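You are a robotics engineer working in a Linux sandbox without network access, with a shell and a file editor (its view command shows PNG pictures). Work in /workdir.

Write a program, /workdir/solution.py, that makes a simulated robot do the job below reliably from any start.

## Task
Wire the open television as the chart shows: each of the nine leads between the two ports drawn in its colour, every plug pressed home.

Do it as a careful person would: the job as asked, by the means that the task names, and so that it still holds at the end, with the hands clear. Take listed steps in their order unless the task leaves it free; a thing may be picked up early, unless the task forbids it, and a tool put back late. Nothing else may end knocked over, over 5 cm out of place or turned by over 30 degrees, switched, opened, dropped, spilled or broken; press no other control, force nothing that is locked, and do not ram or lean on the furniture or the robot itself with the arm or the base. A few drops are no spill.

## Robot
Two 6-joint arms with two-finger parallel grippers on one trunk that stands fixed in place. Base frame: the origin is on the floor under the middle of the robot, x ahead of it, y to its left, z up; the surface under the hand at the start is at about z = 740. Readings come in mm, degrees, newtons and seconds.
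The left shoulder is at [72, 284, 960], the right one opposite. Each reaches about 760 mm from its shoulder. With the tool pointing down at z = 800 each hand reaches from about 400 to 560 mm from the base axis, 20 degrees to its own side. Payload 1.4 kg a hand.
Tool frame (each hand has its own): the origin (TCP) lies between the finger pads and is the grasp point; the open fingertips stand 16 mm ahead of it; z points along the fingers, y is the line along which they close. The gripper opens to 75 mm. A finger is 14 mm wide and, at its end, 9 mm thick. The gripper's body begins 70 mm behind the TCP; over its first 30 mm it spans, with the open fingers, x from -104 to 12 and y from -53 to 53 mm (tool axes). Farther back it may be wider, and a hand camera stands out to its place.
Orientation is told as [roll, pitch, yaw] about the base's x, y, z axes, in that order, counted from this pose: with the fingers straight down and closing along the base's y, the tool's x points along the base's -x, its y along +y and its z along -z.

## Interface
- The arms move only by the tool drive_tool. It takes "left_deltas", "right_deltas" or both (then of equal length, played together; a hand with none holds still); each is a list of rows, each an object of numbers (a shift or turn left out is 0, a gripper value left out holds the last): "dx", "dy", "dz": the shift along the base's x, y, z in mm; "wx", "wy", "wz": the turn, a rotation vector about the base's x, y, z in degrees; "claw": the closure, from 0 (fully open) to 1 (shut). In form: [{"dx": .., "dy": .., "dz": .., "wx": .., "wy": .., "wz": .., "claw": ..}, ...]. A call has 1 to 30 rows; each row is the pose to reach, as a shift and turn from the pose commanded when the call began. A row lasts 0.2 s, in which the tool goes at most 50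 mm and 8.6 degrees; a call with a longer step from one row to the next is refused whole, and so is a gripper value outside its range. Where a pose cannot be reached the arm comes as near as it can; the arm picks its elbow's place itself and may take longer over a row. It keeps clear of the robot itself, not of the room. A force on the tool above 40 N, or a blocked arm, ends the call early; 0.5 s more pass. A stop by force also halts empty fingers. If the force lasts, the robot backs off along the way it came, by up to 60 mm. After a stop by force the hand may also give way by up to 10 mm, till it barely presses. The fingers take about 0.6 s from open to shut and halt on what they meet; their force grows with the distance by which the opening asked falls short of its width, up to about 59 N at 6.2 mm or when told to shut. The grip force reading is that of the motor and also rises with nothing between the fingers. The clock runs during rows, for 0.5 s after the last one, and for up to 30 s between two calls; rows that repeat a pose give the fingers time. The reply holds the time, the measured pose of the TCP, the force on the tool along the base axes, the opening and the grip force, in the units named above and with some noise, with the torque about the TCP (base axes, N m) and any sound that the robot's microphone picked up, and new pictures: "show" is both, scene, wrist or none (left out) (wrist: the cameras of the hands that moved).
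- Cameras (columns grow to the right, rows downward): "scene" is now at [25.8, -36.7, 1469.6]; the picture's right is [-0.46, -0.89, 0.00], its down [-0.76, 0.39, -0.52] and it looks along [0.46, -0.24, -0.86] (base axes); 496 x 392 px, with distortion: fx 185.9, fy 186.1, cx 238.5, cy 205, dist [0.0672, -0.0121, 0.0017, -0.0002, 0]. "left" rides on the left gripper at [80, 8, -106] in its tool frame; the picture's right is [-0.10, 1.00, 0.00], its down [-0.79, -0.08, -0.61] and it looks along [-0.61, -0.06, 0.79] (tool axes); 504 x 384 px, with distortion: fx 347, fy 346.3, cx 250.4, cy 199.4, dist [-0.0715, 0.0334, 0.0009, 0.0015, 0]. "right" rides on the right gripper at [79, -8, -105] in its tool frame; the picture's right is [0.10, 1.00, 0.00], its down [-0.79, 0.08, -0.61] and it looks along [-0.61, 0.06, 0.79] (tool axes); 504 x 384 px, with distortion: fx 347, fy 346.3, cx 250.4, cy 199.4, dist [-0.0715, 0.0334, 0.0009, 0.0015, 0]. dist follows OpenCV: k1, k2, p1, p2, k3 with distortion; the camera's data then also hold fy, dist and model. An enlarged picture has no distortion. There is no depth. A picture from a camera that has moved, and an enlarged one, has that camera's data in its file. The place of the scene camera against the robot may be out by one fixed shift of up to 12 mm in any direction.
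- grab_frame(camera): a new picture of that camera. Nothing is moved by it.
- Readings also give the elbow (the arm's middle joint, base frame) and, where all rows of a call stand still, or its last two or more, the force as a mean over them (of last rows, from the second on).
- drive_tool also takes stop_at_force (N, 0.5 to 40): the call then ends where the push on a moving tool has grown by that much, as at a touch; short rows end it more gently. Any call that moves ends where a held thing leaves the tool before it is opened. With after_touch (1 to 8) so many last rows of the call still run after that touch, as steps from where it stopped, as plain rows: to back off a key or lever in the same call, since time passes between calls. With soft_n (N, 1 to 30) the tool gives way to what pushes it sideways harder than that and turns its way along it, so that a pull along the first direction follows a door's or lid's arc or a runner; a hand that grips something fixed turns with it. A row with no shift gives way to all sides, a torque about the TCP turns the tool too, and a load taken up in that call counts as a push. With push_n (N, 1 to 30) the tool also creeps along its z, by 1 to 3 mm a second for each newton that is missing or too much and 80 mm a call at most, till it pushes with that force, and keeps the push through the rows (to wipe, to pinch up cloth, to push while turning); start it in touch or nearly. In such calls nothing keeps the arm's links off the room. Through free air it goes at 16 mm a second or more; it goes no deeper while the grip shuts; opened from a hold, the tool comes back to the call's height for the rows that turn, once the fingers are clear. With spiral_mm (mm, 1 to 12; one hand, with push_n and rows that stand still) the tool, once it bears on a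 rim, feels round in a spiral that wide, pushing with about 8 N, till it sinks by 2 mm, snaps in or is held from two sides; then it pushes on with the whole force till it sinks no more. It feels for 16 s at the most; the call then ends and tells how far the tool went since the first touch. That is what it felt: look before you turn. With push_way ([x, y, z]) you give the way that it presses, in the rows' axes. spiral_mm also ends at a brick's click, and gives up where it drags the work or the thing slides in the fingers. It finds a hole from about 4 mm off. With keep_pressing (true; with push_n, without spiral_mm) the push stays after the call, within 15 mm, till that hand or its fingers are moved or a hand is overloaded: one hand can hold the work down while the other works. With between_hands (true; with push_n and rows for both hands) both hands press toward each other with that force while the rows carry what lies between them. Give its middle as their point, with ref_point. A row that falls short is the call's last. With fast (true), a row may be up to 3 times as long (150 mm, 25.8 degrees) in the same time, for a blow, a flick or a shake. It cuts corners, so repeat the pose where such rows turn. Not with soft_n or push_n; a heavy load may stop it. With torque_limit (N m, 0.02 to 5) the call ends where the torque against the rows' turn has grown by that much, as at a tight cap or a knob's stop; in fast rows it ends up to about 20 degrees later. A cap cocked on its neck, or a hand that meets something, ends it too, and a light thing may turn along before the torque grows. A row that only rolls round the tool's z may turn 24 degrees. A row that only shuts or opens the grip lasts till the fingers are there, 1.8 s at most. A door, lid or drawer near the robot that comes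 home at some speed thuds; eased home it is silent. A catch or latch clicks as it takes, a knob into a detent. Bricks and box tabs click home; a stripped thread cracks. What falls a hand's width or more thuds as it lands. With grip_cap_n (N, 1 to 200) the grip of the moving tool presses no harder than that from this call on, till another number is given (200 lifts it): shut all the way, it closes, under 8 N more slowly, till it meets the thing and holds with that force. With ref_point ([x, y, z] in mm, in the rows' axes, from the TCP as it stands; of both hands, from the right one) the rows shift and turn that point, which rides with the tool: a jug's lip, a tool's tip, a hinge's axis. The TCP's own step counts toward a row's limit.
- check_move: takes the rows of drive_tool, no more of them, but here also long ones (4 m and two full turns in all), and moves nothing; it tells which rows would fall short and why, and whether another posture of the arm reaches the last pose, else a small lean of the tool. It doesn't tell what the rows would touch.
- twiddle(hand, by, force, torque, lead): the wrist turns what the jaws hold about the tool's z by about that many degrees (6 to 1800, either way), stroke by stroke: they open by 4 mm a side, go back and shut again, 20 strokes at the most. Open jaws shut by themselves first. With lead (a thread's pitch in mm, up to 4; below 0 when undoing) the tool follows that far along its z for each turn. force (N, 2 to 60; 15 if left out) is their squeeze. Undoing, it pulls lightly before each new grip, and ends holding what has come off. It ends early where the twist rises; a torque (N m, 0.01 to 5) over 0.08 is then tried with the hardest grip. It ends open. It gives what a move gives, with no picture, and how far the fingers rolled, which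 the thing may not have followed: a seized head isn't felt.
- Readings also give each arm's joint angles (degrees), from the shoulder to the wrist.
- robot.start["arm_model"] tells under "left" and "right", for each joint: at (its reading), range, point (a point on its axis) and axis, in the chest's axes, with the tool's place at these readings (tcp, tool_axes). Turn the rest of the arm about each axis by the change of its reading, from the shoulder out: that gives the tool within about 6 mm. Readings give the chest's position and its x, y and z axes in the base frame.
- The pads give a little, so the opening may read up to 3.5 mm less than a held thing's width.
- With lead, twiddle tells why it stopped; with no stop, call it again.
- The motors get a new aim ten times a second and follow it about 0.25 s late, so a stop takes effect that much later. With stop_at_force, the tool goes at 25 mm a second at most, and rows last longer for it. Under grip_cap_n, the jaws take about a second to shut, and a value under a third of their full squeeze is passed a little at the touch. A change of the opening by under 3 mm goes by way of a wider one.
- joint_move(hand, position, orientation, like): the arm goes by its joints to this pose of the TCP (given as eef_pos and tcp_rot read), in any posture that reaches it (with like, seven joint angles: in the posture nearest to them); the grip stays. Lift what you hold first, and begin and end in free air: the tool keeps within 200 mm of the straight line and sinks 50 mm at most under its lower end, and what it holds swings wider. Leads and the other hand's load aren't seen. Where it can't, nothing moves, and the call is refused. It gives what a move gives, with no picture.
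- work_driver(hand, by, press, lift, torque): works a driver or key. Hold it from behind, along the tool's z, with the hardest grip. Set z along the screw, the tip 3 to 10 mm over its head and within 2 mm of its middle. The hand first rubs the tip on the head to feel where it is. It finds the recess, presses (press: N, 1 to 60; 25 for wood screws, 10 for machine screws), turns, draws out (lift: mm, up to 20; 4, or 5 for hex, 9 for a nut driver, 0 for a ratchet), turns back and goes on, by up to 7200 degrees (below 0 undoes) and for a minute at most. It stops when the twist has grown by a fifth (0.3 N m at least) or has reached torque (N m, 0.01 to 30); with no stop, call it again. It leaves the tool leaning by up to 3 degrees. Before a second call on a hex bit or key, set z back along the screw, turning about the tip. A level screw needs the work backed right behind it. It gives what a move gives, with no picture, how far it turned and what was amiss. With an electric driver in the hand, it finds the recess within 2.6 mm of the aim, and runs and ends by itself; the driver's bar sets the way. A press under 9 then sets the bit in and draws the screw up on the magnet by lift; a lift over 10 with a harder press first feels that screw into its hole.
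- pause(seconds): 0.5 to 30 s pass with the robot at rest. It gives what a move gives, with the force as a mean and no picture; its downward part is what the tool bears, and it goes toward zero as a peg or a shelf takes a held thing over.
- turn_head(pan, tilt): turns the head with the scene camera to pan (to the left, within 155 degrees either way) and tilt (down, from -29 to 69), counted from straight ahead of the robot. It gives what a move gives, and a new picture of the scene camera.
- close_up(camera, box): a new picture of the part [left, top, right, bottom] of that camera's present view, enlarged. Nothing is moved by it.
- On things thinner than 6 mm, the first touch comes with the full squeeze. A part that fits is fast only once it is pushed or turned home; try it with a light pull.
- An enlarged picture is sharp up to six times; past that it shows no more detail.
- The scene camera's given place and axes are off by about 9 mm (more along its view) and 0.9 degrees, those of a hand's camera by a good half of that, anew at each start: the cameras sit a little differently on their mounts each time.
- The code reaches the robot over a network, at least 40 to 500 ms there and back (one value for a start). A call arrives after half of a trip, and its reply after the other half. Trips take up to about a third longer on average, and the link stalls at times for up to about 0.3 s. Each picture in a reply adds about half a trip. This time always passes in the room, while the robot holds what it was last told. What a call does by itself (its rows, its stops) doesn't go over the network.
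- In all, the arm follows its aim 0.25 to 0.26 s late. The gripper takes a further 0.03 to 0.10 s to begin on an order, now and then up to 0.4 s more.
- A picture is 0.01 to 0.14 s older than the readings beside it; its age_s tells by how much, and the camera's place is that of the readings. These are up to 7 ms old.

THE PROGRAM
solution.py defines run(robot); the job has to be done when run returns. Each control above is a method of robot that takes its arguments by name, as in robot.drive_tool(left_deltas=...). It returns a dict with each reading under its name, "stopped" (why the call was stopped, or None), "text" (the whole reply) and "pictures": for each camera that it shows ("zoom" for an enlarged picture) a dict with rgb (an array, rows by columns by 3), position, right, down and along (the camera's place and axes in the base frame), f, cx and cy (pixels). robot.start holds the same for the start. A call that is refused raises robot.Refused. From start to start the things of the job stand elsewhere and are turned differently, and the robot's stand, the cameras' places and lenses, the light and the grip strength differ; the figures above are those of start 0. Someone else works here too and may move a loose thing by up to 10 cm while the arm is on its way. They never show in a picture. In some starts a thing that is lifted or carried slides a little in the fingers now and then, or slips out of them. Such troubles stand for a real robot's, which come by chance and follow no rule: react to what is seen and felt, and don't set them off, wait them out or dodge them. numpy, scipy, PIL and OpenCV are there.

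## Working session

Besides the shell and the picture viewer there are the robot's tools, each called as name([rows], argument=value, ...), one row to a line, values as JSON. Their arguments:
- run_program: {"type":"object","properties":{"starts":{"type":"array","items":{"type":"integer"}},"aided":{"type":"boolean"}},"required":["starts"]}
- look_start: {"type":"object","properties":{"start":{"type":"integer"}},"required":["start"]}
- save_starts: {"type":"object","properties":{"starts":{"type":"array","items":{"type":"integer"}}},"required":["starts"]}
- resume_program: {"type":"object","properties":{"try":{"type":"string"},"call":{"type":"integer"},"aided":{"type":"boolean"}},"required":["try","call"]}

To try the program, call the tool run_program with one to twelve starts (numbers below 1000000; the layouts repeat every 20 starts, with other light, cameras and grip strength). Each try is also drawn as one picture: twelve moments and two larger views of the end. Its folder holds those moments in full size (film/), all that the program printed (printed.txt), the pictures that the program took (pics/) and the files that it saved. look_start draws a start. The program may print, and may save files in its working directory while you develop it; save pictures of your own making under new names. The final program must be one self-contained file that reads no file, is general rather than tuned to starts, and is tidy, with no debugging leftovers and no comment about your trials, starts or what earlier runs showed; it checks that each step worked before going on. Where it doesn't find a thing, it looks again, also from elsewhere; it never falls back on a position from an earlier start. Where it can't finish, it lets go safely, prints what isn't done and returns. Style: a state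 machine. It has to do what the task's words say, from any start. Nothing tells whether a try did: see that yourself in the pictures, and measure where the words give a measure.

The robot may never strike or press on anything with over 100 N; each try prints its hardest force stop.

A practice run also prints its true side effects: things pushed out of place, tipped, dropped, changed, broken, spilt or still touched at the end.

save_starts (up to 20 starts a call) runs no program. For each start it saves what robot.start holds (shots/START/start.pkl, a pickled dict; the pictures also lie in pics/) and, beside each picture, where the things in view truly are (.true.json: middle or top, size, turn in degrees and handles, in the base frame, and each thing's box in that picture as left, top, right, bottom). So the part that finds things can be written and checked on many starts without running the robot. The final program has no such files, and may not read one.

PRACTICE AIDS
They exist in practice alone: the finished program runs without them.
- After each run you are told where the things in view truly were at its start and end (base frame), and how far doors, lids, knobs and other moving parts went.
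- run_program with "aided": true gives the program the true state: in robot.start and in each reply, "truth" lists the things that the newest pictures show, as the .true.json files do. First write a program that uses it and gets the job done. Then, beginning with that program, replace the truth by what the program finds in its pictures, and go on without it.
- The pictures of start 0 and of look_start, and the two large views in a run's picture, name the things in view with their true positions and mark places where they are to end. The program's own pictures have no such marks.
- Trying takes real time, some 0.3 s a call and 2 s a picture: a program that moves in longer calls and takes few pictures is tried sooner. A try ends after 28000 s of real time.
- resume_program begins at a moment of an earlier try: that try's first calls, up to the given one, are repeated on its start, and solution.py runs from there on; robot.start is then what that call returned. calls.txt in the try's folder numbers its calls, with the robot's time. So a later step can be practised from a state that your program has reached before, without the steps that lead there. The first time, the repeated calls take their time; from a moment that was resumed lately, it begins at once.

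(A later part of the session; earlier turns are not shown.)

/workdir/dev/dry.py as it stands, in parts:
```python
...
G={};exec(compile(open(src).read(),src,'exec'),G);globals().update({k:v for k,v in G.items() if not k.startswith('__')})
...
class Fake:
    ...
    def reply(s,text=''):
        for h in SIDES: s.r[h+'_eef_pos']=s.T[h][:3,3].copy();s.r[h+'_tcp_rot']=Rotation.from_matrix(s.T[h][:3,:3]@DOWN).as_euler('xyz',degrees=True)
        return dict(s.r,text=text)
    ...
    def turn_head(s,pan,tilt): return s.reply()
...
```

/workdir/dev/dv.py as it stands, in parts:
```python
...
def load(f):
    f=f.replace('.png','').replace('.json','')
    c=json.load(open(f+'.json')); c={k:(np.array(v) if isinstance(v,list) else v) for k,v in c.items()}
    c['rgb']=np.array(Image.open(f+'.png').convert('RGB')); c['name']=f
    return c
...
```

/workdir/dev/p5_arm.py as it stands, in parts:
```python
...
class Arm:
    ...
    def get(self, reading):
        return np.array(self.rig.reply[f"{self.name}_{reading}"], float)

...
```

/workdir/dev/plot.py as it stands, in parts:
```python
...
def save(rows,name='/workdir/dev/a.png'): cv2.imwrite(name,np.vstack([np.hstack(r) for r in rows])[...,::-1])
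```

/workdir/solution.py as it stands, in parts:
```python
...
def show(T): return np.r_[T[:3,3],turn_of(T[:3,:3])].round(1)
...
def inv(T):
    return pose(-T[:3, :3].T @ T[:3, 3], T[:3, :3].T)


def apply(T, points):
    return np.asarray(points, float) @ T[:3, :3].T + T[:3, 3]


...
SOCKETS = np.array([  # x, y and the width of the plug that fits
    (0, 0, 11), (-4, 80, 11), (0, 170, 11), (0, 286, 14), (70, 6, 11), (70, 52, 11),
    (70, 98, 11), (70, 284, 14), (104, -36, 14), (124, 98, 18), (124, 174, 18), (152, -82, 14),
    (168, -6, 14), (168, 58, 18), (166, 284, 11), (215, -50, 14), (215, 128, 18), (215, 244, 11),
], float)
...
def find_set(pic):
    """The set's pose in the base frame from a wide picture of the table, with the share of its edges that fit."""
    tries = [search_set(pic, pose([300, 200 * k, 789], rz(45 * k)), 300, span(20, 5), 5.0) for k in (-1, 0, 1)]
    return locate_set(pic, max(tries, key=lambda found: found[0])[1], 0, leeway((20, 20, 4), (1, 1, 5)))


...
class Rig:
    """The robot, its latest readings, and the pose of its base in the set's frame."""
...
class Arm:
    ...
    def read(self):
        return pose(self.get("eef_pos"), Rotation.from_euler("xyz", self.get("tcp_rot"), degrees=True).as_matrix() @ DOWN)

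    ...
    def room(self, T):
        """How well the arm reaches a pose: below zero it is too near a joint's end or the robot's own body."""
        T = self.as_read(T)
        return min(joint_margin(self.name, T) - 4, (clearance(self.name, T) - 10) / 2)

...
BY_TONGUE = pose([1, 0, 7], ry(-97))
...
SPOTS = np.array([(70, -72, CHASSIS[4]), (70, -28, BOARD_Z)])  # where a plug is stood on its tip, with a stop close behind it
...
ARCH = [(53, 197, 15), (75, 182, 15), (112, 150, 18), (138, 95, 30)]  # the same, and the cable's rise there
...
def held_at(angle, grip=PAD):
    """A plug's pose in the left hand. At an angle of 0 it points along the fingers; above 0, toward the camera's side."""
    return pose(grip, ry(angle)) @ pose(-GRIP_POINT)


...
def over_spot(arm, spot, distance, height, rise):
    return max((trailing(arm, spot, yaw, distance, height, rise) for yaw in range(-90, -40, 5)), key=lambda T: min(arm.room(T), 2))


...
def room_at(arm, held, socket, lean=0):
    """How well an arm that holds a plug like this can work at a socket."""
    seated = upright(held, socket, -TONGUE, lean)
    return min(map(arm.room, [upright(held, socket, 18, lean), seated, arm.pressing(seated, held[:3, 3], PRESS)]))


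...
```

```bash
cd /workdir/dev; cat dry.py; cat p3_plug.py
```

```text
# dry run of a built solution on a perfect kinematic stand-in: catches program errors and reach problems
import sys,pickle,os,traceback,inspect,tempfile,numpy as np
src=sys.argv[1];start=sys.argv[2];POP=len(sys.argv)>3
G={};exec(compile(open(src).read(),src,'exec'),G);globals().update({k:v for k,v in G.items() if not k.startswith('__')})
os.chdir(tempfile.mkdtemp())
class Fake:
    class Refused(Exception): pass
    def __init__(s):
        s.start=pickle.load(open(f'/workdir/shots/{start}/start.pkl','rb'));s.r=dict(s.start);s.r['text']='';s.r['stopped']=None
        s.T={h:pose(s.r[h+'_eef_pos'],Rotation.from_euler('xyz',s.r[h+'_tcp_rot'],degrees=True).as_matrix()@DOWN) for h in SIDES}
        s.M={h:inv(s.T[h])@Picture(s.r['pictures'][h]).T for h in SIDES};s.worst={}
    def reply(s,text=''):
        for h in SIDES: s.r[h+'_eef_pos']=s.T[h][:3,3].copy();s.r[h+'_tcp_rot']=Rotation.from_matrix(s.T[h][:3,:3]@DOWN).as_euler('xyz',degrees=True)
        return dict(s.r,text=text)
    def drive_tool(s,left_deltas=None,right_deltas=None,**k):
        names=[f.function for f in inspect.stack(0)];text='';st=next(n for n in names[::-1] if hasattr(Job,n) and n not in('run','__init__'))
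        assert not(left_deltas and right_deltas) or len(left_deltas)==len(right_deltas)
        for h,rows in(('left',left_deltas),('right',right_deltas)):
            if not rows: continue
            assert len(rows)<=30;T0=s.T[h]
            for r in rows:
                T=pose(T0[:3,3]+[r['dx'],r['dy'],r['dz']],turn([r['wx'],r['wy'],r['wz']])@T0[:3,:3]);d=inv(s.T[h])@T
                assert norm(d[:3,3])<=50 and norm(turn_of(d[:3,:3]))<=8.6,(st,show(d))
                s.T[h]=T;w=s.worst.setdefault(st,[99,99,999])
                w[0]=min(w[0],round(joint_margin(h,T)));w[1]=min(w[1],round(clearance(h,T)));w[2]=min(w[2],round(apart(s.T['left'],s.T['right'])))
                if 'claw' in r:
                    o=75*(1-r['claw']);assert 0<=r['claw']<=1
                    if o<1 and JOB.lead: o=7.6 if 'untwist' in names else JOB.lead.width-(1.4 if h=='left' else 4.2)
                    s.r[h+'_grip_width']=o
            s.r['clock']+=0.2*len(rows)+.7
        if 'press' in names and len(left_deltas)>=4: text='heard: snap'
        return s.reply(text)
    def pic(s,camera):
        d=dict(s.start['pictures'][camera])
        if camera!='scene': T=s.T[camera]@s.M[camera];d.update(position=T[:3,3],right=T[:3,0],down=T[:3,1],along=T[:3,2])
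        return d
    def grab_frame(s,camera): return dict(text='',pictures={camera:s.pic(camera)})
    def close_up(s,camera,box): assert box[0]>=0 and box[1]>=0;return dict(text='',pictures={'zoom':s.pic(camera)})
    def turn_head(s,pan,tilt): return s.reply()
PAIRS=dict(pink=(14,17),blue=(13,16),purple=(12,15),white=(10,9),orange=(8,11),brown=(3,7),red=(2,6),yellow=(1,5),green=(0,4))
S=find_set(Picture(pickle.load(open(f'/workdir/shots/{start}/start.pkl','rb'))['pictures']['scene']))
G['find_set']=lambda pic:(S[0],.8);G['read_chart']=lambda *a:PAIRS;G['find_chart']=lambda pic:pose([400,0,100])
G['locate_set']=lambda pic,T,*a:(np.eye(4),.8);G['cable_offset']=lambda *a:0;G['drag']=lambda *a:DR.append(a[2]);DR=[]
_n=[0];_fp=fit_plug
def fp(pics,lead,guesses,*a,**k):
    _n[0]+=1
    if _n[0]<3: _fp(pics,lead,guesses,*a,**k)
    if len(guesses)==108:
        TW.append(TW.pop(0));return guesses[len(guesses)//2-6+6]@pose(R=rz(0)) if 0 else (guesses[48+6]@nudge(np.r_[0,0,0,0,0,TW[-1]],BODY),.8)
    return guesses[len(guesses)//2],.8
TW=[80,0,-70,0,0];G['fit_plug']=fp;G['fit_edges']=lambda pics,e,T,*a,**k:(np.eye(4),.9)
order='yellow blue brown green white pink purple red orange'.split()
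def fl(pic,bench,lead):
    y=-150-27*order.index(lead.colour);x=sum(DR);return 2,[(1,plug_pose([240+x,y,-39.5],0,-90)),(1,plug_pose([-10+x,y,-39.5],180,-90))]
G['find_lead']=fl;G['map_bench']=lambda *a:None;_out=set()
def si(pic,lead,socket):
    if POP and len(lead.seated)==2 and lead not in _out and sys._getframe(1).f_code.co_name!='<genexpr>': _out.add(lead);return 0
    return 1
G['stands_in']=si
f=Fake();JOB=Job(f);JOB.run();print(round(f.r['clock']),{l.colour:l.setbacks for l in JOB.leads if l.setbacks},f.worst)
if os.path.exists('log.txt'): os.system("grep -E 'SETBACK|twist' log.txt | grep -v ' out ' | cut -c1-100 | head -12")


# ---------------------------------------------------------------- leads and their plugs
# A plug's frame: the origin at the tip of its tongue, z the way it goes in, y along its width.

TONGUE, PLUG_LENGTH, PLUG_THICKNESS, CABLE = 7.5, 24.2, 9.0, 202.0
BODY = np.array([0, 0, -16.0])  # the middle of a plug's body
COLOURS = {
    "yellow": (230, 200, 33), "blue": (52, 91, 197), "brown": (118, 68, 46),
    "green": (50, 155, 66), "white": (232, 230, 222), "pink": (229, 113, 159),
    "purple": (127, 61, 177), "red": (204, 49, 42), "orange": (233, 116, 33),
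}
CELL = 1.5  # the size of a cell in the maps on which leads are sought


class Lead:
    """A lead and its two sockets, the nearer one first."""

    def __init__(self, colour, sockets):
        self.colour, self.width = colour, SOCKETS[sockets[0], 2]
        self.sockets = sorted(sockets, key=lambda socket: SOCKETS[socket, :2] @ [1, -0.01])
        self.seated, self.setbacks = [], 0

    @property
    def free(self):
        """The socket to fill next."""
        return next(socket for socket in self.sockets if socket not in self.seated)


def chroma(log):
    return log - np.mean(log, axis=-1, keepdims=True)


def hue_of(colour):
    """The direction in log colour in which a lead stands out."""
    return np.array(WHITE) if colour == "white" else unit(chroma(np.log(np.array(COLOURS[colour]) + 12.0)))


def unlikeness(log, colour):
    """How far log colours are from a lead's colour, in light, shade or glare."""
    gain, glare = lattice(0.8 ** np.arange(-1, 6), [0, 25, 55]).T
    shades = np.log(np.minimum(gain[:, None] * np.add.outer(glare, COLOURS[colour]), 255) + 12)
    tolls = 0.08 * abs(np.log(gain / 0.8)) + glare * (1.5 - gain) / 500
    return (cdist(shades, log.reshape(-1, 3)) + tolls[:, None]).min(0).reshape(log.shape[:-1])


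class Map:
    """A picture's colours at a grid of points."""

    def __init__(self, pic, grid):
        uv = pic.project(grid)
        self.grid, self.log, self.seen = grid, sample(pic.log, uv), pic.shows(uv)
        self.unlike = {colour: unlikeness(self.log, colour) for colour in COLOURS}

    def ground(self, size):
        return cv2.medianBlur(np.uint8(np.clip(40 * self.log + 0.5, 0, 255)), size).astype(np.float32) / 40

    def like(self, colour, reach=21):
        """How much each point looks like a lead of this colour, from 0 to 1. White outshines the ground within a reach."""
        if colour == "white":
            brighter = self.log.mean(-1) - cv2.dilate(self.ground(31).mean(-1), np.ones((reach, reach), np.uint8))
            like = np.clip(brighter / 0.09 - 0.3, 0, 1) * np.clip(2 - norm(chroma(self.log)) / 0.15, 0, 1)
        else:
            own, rival = self.unlike[colour], np.min([self.unlike[other] for other in COLOURS if other != colour], 0)
            like = np.clip(0.5 + (rival - own) / 0.25, 0, 1) * np.clip((0.75 - own) / 0.3, 0, 1)
        return np.float32(like * self.seen)

    def like_cable(self, colour):
        """The same, with what is so thin that its colour blends with the ground's."""
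        ground = self.ground(9)
        change, full = chroma(self.log - ground), chroma(np.log(0.8 * np.array(COLOURS[colour]) + 12) - ground)
        thin = np.clip(norm(change) / norm(full) / 0.35, 0, 1) * np.clip(((unit(change) * unit(full)).sum(-1) - 0.9) / 0.05, 0, 1)
        return np.float32(np.maximum(self.like(colour), thin * self.seen * (colour != "white")))


def level_grid(frame, xs, ys):
    return apply(frame, lattice(xs, ys, [0])).reshape(len(xs), len(ys), 3)


def plug_pose(tip, yaw, tilt):
    """A plug's pose. At a tilt of 0 it points down, at -90 along the heading yaw."""
    return pose(tip, rz(yaw) @ ry(tilt) @ DOWN)


def spot_plugs(like, line, grid, width, count):
    """The likeliest plugs on maps of likeness to plug and cable, whose cells lie at the grid's points: score and pose."""
    u, v = np.meshgrid(span(39, CELL), span(39, CELL), indexing="ij")

    def mean_over(part, image=like):
        return cv2.filter2D(image, -1, np.float32(part / part.sum()), borderType=cv2.BORDER_CONSTANT)

    yaws, scores = np.arange(0, 360, 10), []
    for yaw in yaws:
        along, across, _ = np.tensordot(rz(-yaw), [u, v, 0 * u], 1)
        body = mean_over((abs(along) < 8) & (abs(across) < width / 2))
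        cable = mean_over((along < -13) & (along > -36) & (abs(across) < 2), line)
        beside = (along < 10) & (along > -36) & (abs(abs(across) - np.where(along > -12, width / 2 + 7, 8)) < 2.5)
        around = mean_over(beside | (abs(along - 22) < 3) & (abs(across) < width / 2 + 3))
        scores.append(np.minimum(body, 0.45 + cable) + 0.3 * np.minimum(cable, body) - 1.5 * around)
    best, turned, found = np.max(scores, 0), np.argmax(scores, 0), []
    for _ in range(count):
        at = np.unravel_index(best.argmax(), best.shape)
        found.append((best[at], plug_pose(grid[at], yaws[turned[at]], -90) @ pose(-BODY)))
        best[norm(grid - grid[at]) < 25] = -1
    return found


def cheapest_ways(cost, ends):
    """The cells on the cheapest way over a map from each of these cells to each earlier one."""
    index = np.arange(cost.size).reshape(cost.shape)
    links = [(index[1:], index[:-1], 1), (index[:, 1:], index[:, :-1], 1),
             (index[1:, 1:], index[:-1, :-1], 1.41), (index[1:, :-1], index[:-1, 1:], 1.41)]
    a, b, length = np.hstack([[one.ravel(), other.ravel(), np.full(one.size, step)] for one, other, step in links])
    a, b = a.astype(int), b.astype(int)
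    graph = coo_matrix((length * (cost.flat[a] + cost.flat[b]), (a, b)), (cost.size, cost.size)).tocsr()
    before = dijkstra(graph, False, ends, return_predecessors=True)[1]
    for i in range(len(ends)):
        for j in range(i):
            way = [ends[j]]
            while way[-1] != ends[i]:
                way.append(before[i, way[-1]])
            yield i, j, np.array(way)


def map_bench(pic, low, high):
    """The map on which lying leads are sought between two corners."""
    xs, ys = np.arange(low[0], high[0], CELL), np.arange(low[1], high[1], CELL)
    return Map(pic, level_grid(pose((TRAY_Z + PLUG_THICKNESS / 2) * UP), xs, ys))


def find_lead(pic, bench, lead):
    """Seeks a lying lead on a map. Gives a score and, for both ends, a score and the plug's pose.

    Where a straight lead has one end hidden, that end gets a score of 0.
    """
    line, points = bench.like_cable(lead.colour), bench.grid.reshape(-1, 3)
    spots, options = spot_plugs(bench.like(lead.colour), line, bench.grid, lead.width, 6), []
    for score, plug in spots:
        ways = turned(plug, BODY, rolls=span(14, 1))
        cells = np.array([apply(T, lattice([0], span(3, 1.5), np.arange(-160, -30, 5)))[:, :2] for T in ways])
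        filled = sample(line, ((cells - points[0, :2]) / CELL)[..., ::-1]).reshape(len(ways), 5, -1).max(1).mean(1)
        plug = ways[int(round(np.flatnonzero(filled > filled.max() - 0.02).mean()))]
        other = backed(plug, CABLE + 2 * PLUG_LENGTH) @ pose(R=rx(180))
        options.append((score + 2 * filled.max() - 1.5, [(score, plug), (0.0, other)]))
    ends = [norm(points - apply(plug, [0, 0, -PLUG_LENGTH])).argmin() for _, plug in spots]
    for i, j, way in cheapest_ways(1.25 - line, ends):
        length = norm(np.diff(points[np.r_[way[::8], way[-1]]], axis=0)).sum()
        slack = length - norm(points[way[0]] - points[way[-1]])
        score = min(spots[i][0], spots[j][0]) + line.flat[way].mean() - abs(length - CABLE) / 60 - min(slack / 100, 0.5)
        options.append((score, [spots[i], spots[j]]))
    score, ends = max(options, key=lambda option: option[0])
    return score, [(own, come_to_rest(pic, plug)) for own, plug in ends]


def come_to_rest(pic, plug):
    """The pose of a lying plug, moved along the camera's ray onto the set if that is where the ray comes down."""
    tip = pic.on_plane(pic.project(plug[:3, 3]), np.eye(4), BOARD_Z + PLUG_THICKNESS / 2)[0]
    return pose(tip, plug[:3, :3]) if top_of(FLOORS, tip) > TRAY_Z else plug


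def seated_plug(socket):
    return plug_pose(mouth(socket) - TONGUE * UP, 0, 0)


def stands_in(pic, lead, socket):
    """How much the place of a seated plug's upper half has the lead's colour, from 0 to 1."""
    like = Map(pic, level_grid(pose(mouth(socket) + 13 * UP), span(39, 1.3), span(39, 1.3))).like(lead.colour, 1)
    return float(cv2.blur(like, (int(lead.width / 1.3) - 1, 7))[28:33, 28:33].max())


def slab(x, y, z, bevel=0.0):
    """The corners of a level rectangle about the z axis, with its corners cut off."""
    return np.vstack([lattice([-x, x], [bevel - y, y - bevel], [z]), lattice([bevel - x, x - bevel], [-y, y], [z])])


@lru_cache
def plug_parts(width):
    """The corners of a plug's body, collar and tongue."""
    x, y = PLUG_THICKNESS / 2, width / 2
    body = np.vstack([slab(x - 0.8, y - 0.8, -7.5), slab(x, y, -8.3, 0.8), slab(x, y, -23.4, 0.8), slab(x - 0.8, y - 0.8, -24.2)])
    collar = np.vstack([slab(x + 0.35, y + 0.35, -21.2, 0.3), slab(x + 0.35, y + 0.35, -23.0, 0.3)])
    tongue = np.vstack([slab(2.32, y - 1.28, -7.5), slab(2.32, y - 1.28, -1.35), slab(1.47, y - 2.13, 0)])
    return body, collar, tongue


def within(ring, uv):
    """Which pixels lie inside a convex ring of pixels."""
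    side, to = np.roll(ring, -1, 0) - ring, uv[:, None] - ring
    cross = side[:, 0] * to[..., 1] - side[:, 1] * to[..., 0]
    return (cross > 0).all(1) | (cross < 0).all(1)


def plug_edges(pic, T, lead, gap=1.0, shaded=False):
    """The outline of a plug and the edge of its rear face, as the picture's camera sees them at the pose T.

    In a hand's shade a white plug may be darker than what lies behind it.
    """
    eye = apply(inv(T), pic.eye)
    rings = [part[cv2.convexHull(np.float32(pic.project(apply(T, part))), returnPoints=False)[:, 0]] for part in plug_parts(lead.width)]
    outlines = [pic.project(apply(T, ring)) for ring in rings]
    from_behind = eye[2] < -TONGUE
    covers = ([1] if from_behind else [1, 2], [0], [0] if from_behind else [])
    hue, rows = hue_of(lead.colour), []
    for k, ring in enumerate(rings):
        sides = np.roll(ring, -1, 0) - ring
        outs = unit(np.cross(sides, ring - eye))
        outs *= np.sign((outs * (ring - ring.mean(0))).sum(1))[:, None]
        counts = (norm(sides) / gap - 0.2).astype(int)
        on = np.repeat(np.arange(len(ring)), counts)
        along = (np.arange(len(on)) - (np.cumsum(counts) - counts)[on] + 0.5) / counts[on]
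        points = ring[on] + along[:, None] * sides[on]
        inside = np.array([within(outline, pic.project(apply(T, points))) for outline in outlines])
        steps = np.outer(np.ones(len(on)) if k < 2 else -1.0 * inside[0], hue)
        if lead.colour == "white":
            steps[inside[2] | (k == 2) | shaded] = 0
        at_cable = (points[:, 2] < -20) & (abs(points[:, 1]) < 2.5)
        rows += list(np.hstack([points, unit(sides)[on], outs[on], steps])[~inside[covers[k]].any(0) & ~at_cable])
    if eye[2] < -PLUG_LENGTH - 20 and abs(eye[0]) > 20:
        for y in np.arange(1.2 - lead.width / 2, lead.width / 2 - 1, gap):
            rows.append([np.sign(eye[0]) * 4.1, y, -23.8, 0, 1, 0, 0, 0, -1, 0, 0, 0])
    return np.array(rows)


def coloured(pic, T, lead):
    """How much of a plug's body at the pose T has the lead's hue in the picture."""
    uv = pic.project(apply(T, lattice([0], span(lead.width / 2 - 1.5, 1), np.arange(-22, -9))))
    tint = chroma(sample(pic.log, uv[pic.shows(uv)]))
    fits = norm(tint) < 0.35 if lead.colour == "white" else tint @ hue_of(lead.colour) > np.maximum(0.75 * norm(tint), 0.1)
    return fits.sum() / max(len(fits), 1)


def turned(plug, about, rolls=(0,), tilts=(0,), twists=(0,)):
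    """The plug's pose, turned about one of its points and its x, y and z axes in each of these ways."""
    return [plug @ nudge(np.r_[0, 0, 0, spin], about) for spin in lattice(rolls, tilts, twists)]


def fit_plug(pics, lead, guesses, shifts, spread, steps=(0, 0, 0), shaded=False):
    """Tries each pose at each shift in pictures from one place, and refines the best. Gives the pose and its fit (0 to 1).

    steps: by how much the best are also tried turned to both sides about each axis.
    """
    scale = pics[0].f[0] / norm(guesses[0][:3, 3] - pics[0].eye)

    def best_of(poses, shifts, gap, count):
        ranked = []
        for T in poses:
            edges = plug_edges(pics[0], T, lead, gap, shaded)
            score = np.mean([score_shifts(pic, T, edges, shifts, max(0.5 * gap * scale, 1.2), 0.2, 0.3) for pic in pics], 0)
            T = pose(shifts[score.argmax()]) @ T
            ranked.append((score.max() * min(coloured(pics[0], T, lead) + 0.3, 1), T))
        return sorted(ranked, key=lambda item: -item[0])[:count]

    fits, near = [], lattice(span(1.5, 0.5), span(1.5, 0.5), [0]) @ pics[0].T[:3, :3].T
    for _, start in best_of(guesses, shifts, 1.5, 4):
        if any(steps):
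            start = best_of(turned(start, BODY, *[sorted({-step, 0, step}) for step in steps]), near, 1.0, 1)[0][1]
        T = start
        for reach in (1.2, 0.7, 0.35):
            edges = plug_edges(pics[0], T, lead, 1.0, shaded)
            T, share = fit_edges(pics, edges, T, spread, [max(round(reach * scale), 2)] * 2, BODY, start, 0.04)
        fits.append((best_of([T], np.zeros((1, 3)), 0.5, 1)[0][0], T, share * min(coloured(pics[0], T, lead) / 0.6, 1)))
    return max(fits, key=lambda fit: fit[0])[1:]
```

```bash
cd /workdir/dev; python - <<'E'
import re
s=open('dry.py').read()
if 'def pause' not in s:
    s=s.replace("    def turn_head(","    def pause(s,seconds): s.r['clock']+=seconds;return s.reply()\n    def turn_head(")
    s=s.replace("G['stands_in']=si","G['stands_in']=si;G['dbg_map']=lambda *a:None")
open('dry.py','w').write(s)
E
time python dry.py ../solution.py 0 2>&1 | tail -30
```

```text
../solution.py:25: RuntimeWarning: invalid value encountered in arccos
  if tag=='held': W=tool@T;P('  held',_N[0],'a',angle_of(T),'grip',apply(T,GRIP_POINT),'moved',show(inv(guess)@T)[:3],'sh',share,'tilt',np.degrees(np.arccos(-W[2,2])),'true',t and t[2])
All leads are wired.
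1400 {} {'survey': [5, 90, 157], 'draw_tray': [7, 99, 363], 'pick': [8, 99, 363], 'stand': [7, 99, 390], 'take': [8, 78, 44], 'carry': [8, 31, -16], 'insert': [12, 27, 54], 'hand_over': [11, 29, -12], 'carry_on': [6, 38, -10], 'choose': [8, 75, 284], 'return_tray': [7, 99, 363]}
real	0m47.053s
user	0m41.676s
sys	0m0.802s
```

```bash
cd /workdir; ls; ls shots/1 shots/1/pics; python - <<'E'
import json,glob
for s in (1,6,8,10,15,16,0):
    f=glob.glob(f'/workdir/shots/{s}/pics/*scene*.true.json')[0]
    d=json.load(open(f))
    d=d if isinstance(d,list) else d.get('things',d)
    print(s,[(t['name'],t.get('centre') or t.get('top'),t.get('size'),t.get('yaw')) for t in d if 'plug' not in t['name'] and 'lead' not in t['name'] and 'port' not in t['name']][:8])
E
cat dev/p2_tv.py | head -60
```

```text
dev
pics
runs
shots
solution.py
start0
shots/1:
pics
start.pkl

shots/1/pics:
000_left.json
000_left.png
000_left.true.json
000_right.json
000_right.png
000_right.true.json
000_scene.json
000_scene.png
000_scene.true.json
1 []
6 []
8 []
10 []
15 []
16 []
0 []


# ---------------------------------------------------------------- the television
# The set's frame: x away from its speakers' edge, y along that edge, z = 0 at the ports' tops.

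BOARD_Z = -11.5
GREEN, AMBER, BLUE = (-0.45, 0.75, -0.3), (0.55, 0.15, -0.7), (-0.55, -0.15, 0.7)
BLACK, WHITE = (-0.33, -0.33, -0.33), (0.33, 0.33, 0.33)
BOARDS = [  # x from, x to, y from, y to, z, colour against the chassis
    (54.2, 184.2, -54, 116, BOARD_Z, GREEN),
    (54, 184.5, 155.8, 306, BOARD_Z, AMBER),
    (201, 229.5, 222.6, 279, BOARD_Z, WHITE),
    (200.5, 230.5, 56, 186, BOARD_Z, GREEN),
    (201.5, 230.3, -69, -19, BOARD_Z, BLUE),
    (92, 176.4, -94, -70, BOARD_Z, AMBER),
    (-17, 9, 62, 114, BOARD_Z, GREEN),
    (-19.2, 19.2, -88.2, 16, -13.5, BLACK),
    (-19.2, 19.2, 153.8, 258, -13.5, BLACK),
    (-16.3, 16.3, 268.5, 324.5, -13.5, BLACK),
]
SOCKETS = np.array([  # x, y and the width of the plug that fits
    (0, 0, 11), (-4, 80, 11), (0, 170, 11), (0, 286, 14), (70, 6, 11), (70, 52, 11),
    (70, 98, 11), (70, 284, 14), (104, -36, 14), (124, 98, 18), (124, 174, 18), (152, -82, 14),
    (168, -6, 14), (168, 58, 18), (166, 284, 11), (215, -50, 14), (215, 128, 18), (215, 244, 11),
], float)
SLOT_DEPTH, SLOT_PLAY = 5.6, 2.4  # a slot's size along x; how much narrower than its plug's body it is


def board_edges():
    edges = Edges()
    for *outline, colour in BOARDS:
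        edges.rectangle(*outline, colour, gap=7, trim=3)
    return edges.done()


def slot_edges(sockets, gap=2.5):
    edges = Edges()
    for x, y, width in sockets:
        a, b = SLOT_DEPTH / 2 + 0.25, (width - SLOT_PLAY) / 2 + 0.25
        edges.rectangle(x - a, x + a, y - b, y + b, 0, BLACK, gap, trim=0.8)
    return edges.done()


SET_MIDDLE = np.array([105, 116, BOARD_Z])
SET_CORNERS = lattice([-35, 245], [-108, 340], [-49, 0])
BOARD_EDGES = board_edges()
SET_EDGES = np.vstack([BOARD_EDGES, slot_edges(SOCKETS)])


def search_set(pic, T, reach, yaws, cell=2.0):
    """Slides and turns the set in its own plane to where the boards' colours fit best. Gives the score and the pose."""
    low, high = np.array([-25.0, -100.0]), np.array([237.0, 330.0])
    shape = tuple(((high - low) / cell).astype(int))
    model = np.zeros((*shape, 3), np.float32)
    for x0, x1, y0, y1, _, colour in BOARDS:
        (i0, j0), (i1, j1) = np.round((np.array([[x0, y0], [x1, y1]]) - low) / cell).astype(int)
        model[i0:i1, j0:j1] = colour

    def detail(image):
        return cv2.GaussianBlur(image, (0, 0), 1) - cv2.GaussianBlur(image, (0, 0), 5)
```

```bash
cd /workdir; head -c 1500 shots/1/pics/000_scene.true.json; echo; python - <<'E'
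from PIL import Image
ims=[Image.open(f'/workdir/shots/{s}/pics/000_scene.png').convert('RGB') for s in (1,6,8,10,15,16)]
W,H=ims[0].size
m=Image.new('RGB',(3*W,2*H))
for i,im in enumerate(ims): m.paste(im,(i%3*W,i//3*H))
m.save('/workdir/dev/a.png')
E
sed -n 60,140p dev/p2_tv.py
```

```text
{"time_s": 0.0, "things": [{"name": "yellow lead", "centre": [417.0, 184.0, 746.0], "corners": [[345.0, 112.0, 748.0], [345.0, 112.0, 748.0], [489.0, 256.0, 748.0], [489.0, 256.0, 748.0]], "top_z": 748.0, "box": [233, 220, 251, 258]}, {"name": "yellow plug", "centre": [337.0, 105.0, 748.0], "size": [11.0, 9.0, 24.0], "yaw": -45.0, "tilt": 90, "foot_top_z": [744.0, 753.0]}, {"name": "yellow plug", "centre": [497.0, 264.0, 748.0], "size": [11.0, 9.0, 24.0], "yaw": -45.0, "tilt": 90, "foot_top_z": [744.0, 753.0]}, {"name": "blue lead", "centre": [442.0, 159.0, 746.0], "corners": [[369.0, 88.0, 748.0], [369.0, 88.0, 748.0], [514.0, 231.0, 748.0], [514.0, 231.0, 748.0]], "top_z": 748.0, "box": [240, 217, 260, 255]}, {"name": "blue plug", "centre": [361.0, 80.0, 748.0], "size": [18.0, 9.0, 24.0], "yaw": -45.0, "tilt": 90, "foot_top_z": [744.0, 753.0], "box": [257, 254, 264, 262]}, {"name": "blue plug", "centre": [522.0, 239.0, 748.0], "size": [18.0, 9.0, 24.0], "yaw": -45.0, "tilt": 90, "foot_top_z": [744.0, 753.0], "box": [237, 212, 242, 218]}, {"name": "brown lead", "centre": [466.0, 135.0, 746.0], "corners": [[394.0, 63.0, 748.0], [394.0, 63.0, 748.0], [539.0, 206.0, 748.0], [539.0, 206.0, 748.0]], "top_z": 748.0, "box": [247, 215, 268, 253]}, {"name": "brown plug", "centre": [386.0, 55.0, 748.0], "size": [14.0, 9.0, 24.0], "yaw": -45.0, "tilt": 90, "foot_top_z": [744.0, 753.0], "box": [266, 252, 272, 259]}, {"name": "brown plug", "centre": [547.0, 214.0, 748.0], "size": [14.0, 
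        return cv2.GaussianBlur(image, (0, 0), 1) - cv2.GaussianBlur(image, (0, 0), 5)

    model, pad = detail(model), int(reach / cell)
    i, j = np.meshgrid(np.arange(-pad, shape[0] + pad), np.arange(-pad, shape[1] + pad), indexing="ij")
    grid = np.dstack([low[0] + (i + 0.5) * cell, low[1] + (j + 0.5) * cell, np.full(i.shape, BOARD_Z)])
    best = -np.inf, T
    for yaw in yaws:
        turned = T @ nudge(np.array([0, 0, 0, 0, 0, yaw], float), SET_MIDDLE)
        uv = pic.project(apply(turned, grid))
        seen = pic.shows(uv).astype(np.uint8)
        flat = np.clip(detail(sample(pic.log, uv)), -0.2, 0.2) * cv2.erode(seen, np.ones((5, 5), np.uint8))[..., None]
        score = cv2.matchTemplate(flat, model, cv2.TM_CCORR)
        a, b = np.unravel_index(score.argmax(), score.shape)
        if score[a, b] > best[0]:
            best = score[a, b], turned @ pose([(a - pad) * cell, (b - pad) * cell, 0])
    return best


def locate_set(pic, T, reach, spread):
    """The set's pose from one picture and a guess T, with the share of its edges that fit."""
    start = search_set(pic, T, reach, span(6, 3))[1] if reach else T
    about = pic.on_plane(pic.c * [1, 0.7], start, 0)[0]
    rough = fit_edges([pic], BOARD_EDGES, start, spread, (12, 8, 5), about)[0]
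    return fit_edges([pic], SET_EDGES, rough, spread, (4, 3, 2), about, prior=start)


def find_set(pic):
    """The set's pose in the base frame from a wide picture of the table, with the share of its edges that fit."""
    tries = [search_set(pic, pose([300, 200 * k, 789], rz(45 * k)), 300, span(20, 5), 5.0) for k in (-1, 0, 1)]
    return locate_set(pic, max(tries, key=lambda found: found[0])[1], 0, leeway((20, 20, 4), (1, 1, 5)))


def find_chart(pic):
    """Where the chart's drawing would hang if it were as large as the set, from a wide picture in the set's frame."""
    pic.hide(SET_CORNERS)
    tries = []
    for distance, yaw in lattice(850 * 1.07 ** np.arange(6), [-12, 0, 12]):
        middle = pic.eye + distance * unit(np.array([450, -50, 80]) - pic.eye)
        tries.append(search_set(pic, pose(middle, rz(yaw) @ ry(-60)) @ pose(-SET_MIDDLE), 400, [0], 5.0))
    return max(tries, key=lambda found: found[0])[1]


def read_chart(pic, T):
    """The two sockets of each colour from an enlarged picture of the chart near the pose T, or None."""
    edges = BOARD_EDGES.copy()
    edges[:, 2] = BOARD_Z
    T, share = fit_edges([pic], edges, T, leeway((30, 30, 80), (12, 12, 8)), (14, 10, 7, 5, 3, 3), SET_MIDDLE)
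    spots = np.c_[SOCKETS[:, :2], np.full(len(SOCKETS), BOARD_Z)]
    uv = pic.project(apply(T, spots[:, None] + lattice(span(2, 1), span(3, 1), [0])))
    grey = sample(pic.log, pic.project(apply(T, lattice([36], np.arange(-80, 320, 10), [BOARD_Z]))))
    seen = np.median(sample(pic.log, uv), 1) - chroma(np.median(grey, 0))
    names = list(COLOURS) * 2
    cost = np.array([unlikeness(seen, name) for name in names])
    order = linear_sum_assignment(cost)[1]
    pairs = {name: (order[k], order[k + len(COLOURS)]) for k, name in enumerate(COLOURS)}
    log("chart", share, cost[np.arange(len(names)), order].max())
    if share > 0.6 and pic.inside(uv).all() and all(SOCKETS[a, 2] == SOCKETS[b, 2] for a, b in pairs.values()):
        return pairs
    return None


CHASSIS = (-27, 237, -100, 332, -18)  # x from, x to, y from, y to, top
TRAY_Z = -44.0
PARTS = np.array([  # what stands up from the boards
    (100, 136, 16, 48, 1), (163, 177, 197, 238, 3), (100, 136, 212, 243, 3), (109, 131, 273, 295, -3),
    (64, 76, 173, 212, 3), (65, 77, 231, 253, -2), (135, 161, -50, -30, -4),
] + [(x - 6.5, x + 6.5, y - w / 2 - 1, y + w / 2 + 1, 0) for x, y, w in SOCKETS])
FLOORS = np.array([CHASSIS] + [board[:5] for board in BOARDS])


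def top_of(boxes, points, margin=0.0):
    """The height of the highest box under each point."""
    x, y = np.asarray(points)[..., 0, None], np.asarray(points)[..., 1, None]
    over = (x > boxes[:, 0] - margin) & (x < boxes[:, 1] + margin) & (y > boxes[:, 2] - margin) & (y < boxes[:, 3] + margin)
    return np.where(over, boxes[:, 4], TRAY_Z).max(-1)


def mouth(socket):
    return SOCKETS[socket] * [1, 1, 0]
```

View /workdir/dev/a.png

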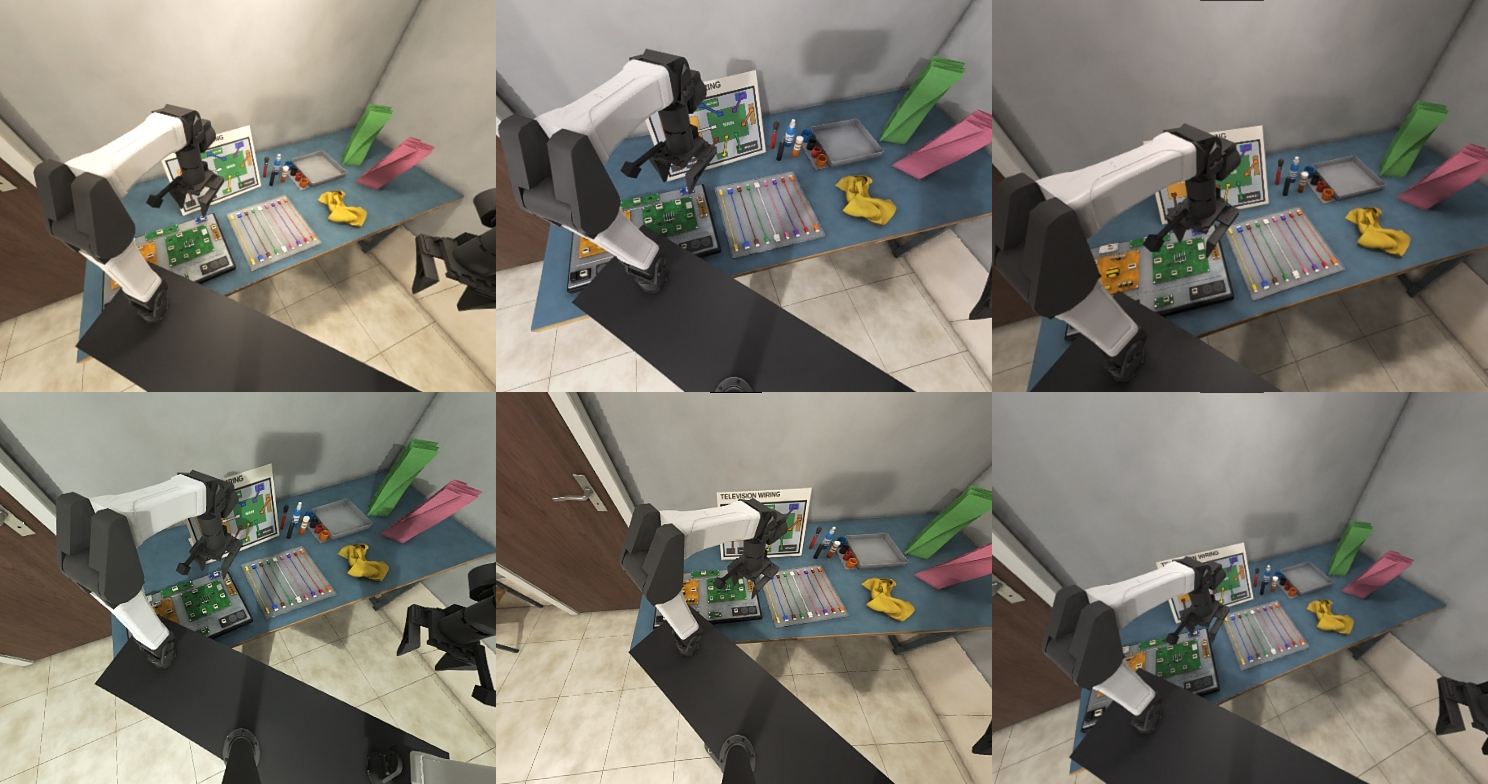

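```bash
cd /workdir/dev; cat > inf.py <<'E'
import pickle,json,sys,numpy as np
G={};exec(open('../solution.py').read(),G);globals().update({k:v for k,v in G.items() if not k.startswith('__')})
print(sorted({t['name'] for t in json.load(open('/workdir/shots/1/pics/000_scene.true.json'))['things']}))
class F:
    class Refused(Exception): pass
for s in range(20):
    f=F();f.start=pickle.load(open(f'/workdir/shots/{s}/start.pkl','rb'))
    rig=Rig(f);T,share=find_set(rig.camera);rig.base=inv(T);arm=rig.left
    rooms=[max(room_at(arm,held_at(a),k,lean) for a in range(-15,46,10) for lean in (-10,0,10)) for k in range(18)]
    P=apply(T,SOCKETS*[1,1,0])
    print(s,round(share,2),show(T)[[0,1,5]],'under plate',[k for k in range(18) if P[k,0]<165 and P[k,1]<440],'min room',round(min(rooms),1),[k for k in range(18) if rooms[k]<-4],'right at spot',round(rig.right.room(over_spot(type('A',(),dict(held=BY_TONGUE,room=rig.right.room))(),SPOTS[0],*ARCH[-1])),1))
E
python inf.py
```

```text
['blue lead', 'blue plug', 'brown lead', 'brown plug', 'green lead', 'green plug', 'pink lead', 'white lead', 'white plug', 'yellow lead', 'yellow plug']
0 0.55 [238.2  -1.3   1.6] under plate [] min room 19.1 [] right at spot 36.0
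1 0.4 [222.5 252.5  45.5] under plate [1, 2] min room -26.7 [1, 2, 3] right at spot -94.0
2 0.6 [314.8 -30.1   5.1] under plate [] min room 22.5 [] right at spot 27.5
3 0.63 [263.5  30.9  -1.4] under plate [] min room 23.3 [] right at spot 32.6
4 0.62 [234.7 -57.4   0.8] under plate [] min room 13.1 [] right at spot 34.7
5 0.59 [292.3   8.    7.5] under plate [] min room 22.3 [] right at spot 32.0
6 0.47 [190.  322.   45.5] under plate [1] min room -16.8 [0, 1, 2] right at spot -94.0
7 0.66 [243.4 -50.6   9.2] under plate [] min room 12.2 [] right at spot 27.4
8 0.52 [263.4 284.5  41.8] under plate [2] min room -9.0 [2] right at spot -94.0
9 0.6 [217.2 -22.1   1.1] under plate [] min room 11.3 [] right at spot 29.2
10 0.47 [248.7 198.4  48.9] under plate [2, 3, 7] min room -24.3 [1, 2, 3, 7] right at spot -94.0
11 0.65 [310.7 -41.6   0.4] under plate [] min room 18.4 [] right at spot 29.1
12 0.58 [280.1  28.7  -0.5] under plate [] min room 21.1 [] right at spot 32.7
13 0.71 [222.2  18.1  -7.8] under plate [] min room 16.3 [] right at spot 7.4
14 0.64 [245.2  23.7   3.2] under plate [] min room 20.5 [] right at spot 38.9
15 0.43 [284.5 284.3  47.3] under plate [2] min room -7.7 [2] right at spot -94.0
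16 0.39 [203.6 270.3  37.1] under plate [1, 2] min room -17.9 [1, 2] right at spot 3.1
17 0.5 [245.3 -40.1   5. ] under plate [] min room 15.7 [] right at spot 30.5
18 0.56 [245.1  45.9   3.4] under plate [] min room 19.2 [] right at spot 32.4
19 0.56 [223.8  30.3   1.9] under plate [] min room 19.5 [] right at spot 35.7
```

```bash
cd /workdir/dev; grep -n "def unplug" -A32 old8/p7_job.py; grep -n "def fit_loose" -A22 old9/p6_work.py
```

```text
322:    def unplug(self):
323-        """Pulls out the one seated plug of a lead whose other plug has come loose, to begin anew."""
324-        arm, lead, pops = self.left, self.lead, self.rig.sounds["pop"]
325-        socket = lead.seated[0]
326-        angle = best_angle(arm, socket, LIKED_ANGLE)
327-        self.come_over(upright(held_at(angle), socket, -TONGUE))
328-        take_body(arm, lead, seated_plug(socket), angle, APPROACH[1:], partial(fit_loose, floor=-TONGUE - 0.8))
329-        lead.seated.clear()
330-        arm.move(lifted(arm.tool(), 40), pace=4)
331-        self.pops += self.rig.sounds["pop"] - pops
332-        return self.give
333-
334-    def give(self):
335-        """Passes the left hand's plug to the right hand."""
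336-        left, right, lead = self.left, self.right, self.lead
337-        left.move(left.eased(lifted(left.tool(), (70 if lead.seated else 240) - left.plug()[2, 3])), pace=10)
338-        check_hold(left, lead, [view_held(left)])
339-        if lead.seated:
340-            plug = meeting(left, right, mouth(lead.seated[0]), (left.held, BY_TONGUE), lead.setbacks)
341-        else:
342-            plug = self.rig.base @ PASSING
343-        left.settle(plug @ inv(left.held), 2, 1)
344-        right.move(right.eased(pose([100, -260, 220], DOWN)), right.eased(backed(plug @ inv(BY_TONGUE), 90)), opening=60)
345-        if lead.seated:
346-            right.sight_set()
347-        dbg_hang(left, right, lead, "give")
348-        take_tongue(right, lead, left.plug())
349-        withdraw(left, 30, 90, 30)
350-        return self.resume
351-
352-    def give_up(self):
353-        """Lays the lead down, where it lay if it can, and lets go of it."""
354-        left, right, lead = self.left, self.right, self.lead
124:def fit_loose(pic, lead, plug, reach, depth, floor=None):
125-    """Fits a plug that may be turned any way, within a reach and a depth of the pose given, or with its tip on a floor."""
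126-    sways = (span(10, 10), span(30, 10), span(30, 15)) if reach > 10 else ([0], span(10, 10), span(12, 12))
127-    shifts = lattice(span(reach, reach / 13), span(reach, reach / 13), span(2 * depth, 10) if floor is None else [0])
128-    spread = leeway((6, 6, 6), (4, 5, 6), ray_to(pic, plug), depth if floor is None else 1.0)
129-    if floor is None:
130-        return fit_plug([pic], lead, turned(plug, BODY, *sways), shifts @ pic.T[:3, :3].T, spread, (4, 4, 6))
131-    found, share = fit_plug([pic], lead, turned(plug, np.zeros(3), *sways), shifts, spread, (4, 4, 6))
132-    ray = found[:3, 3] - pic.eye
133-    return pose(ray * (floor + 0.3 - found[2, 3]) / ray[2]) @ found, share
134-
135-
136-def fit_fixed(pic, lead, plug, reach, depth):
137-    """Fits a plug that is held turned in a known way, within a reach and a depth of the pose given."""
138-    shifts = lattice(span(reach, reach / 13), span(reach, reach / 13), span(2 * depth, 10)) @ pic.T[:3, :3].T
139-    return fit_plug([pic], lead, [plug], shifts, leeway((6, 6, 6), (0.5, 0.5, 0.5), ray_to(pic, plug), depth, 4), shaded=True)
140-
141-
142-def close_in(arm, lead, plug, hold, stages, fit):
143-    """Goes through stages of the approach that ends with a plug at the pose `hold` in the tool. Gives its pose as seen.
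144-
145-    One near look that doesn't agree with those before is passed over.
146-    """
```

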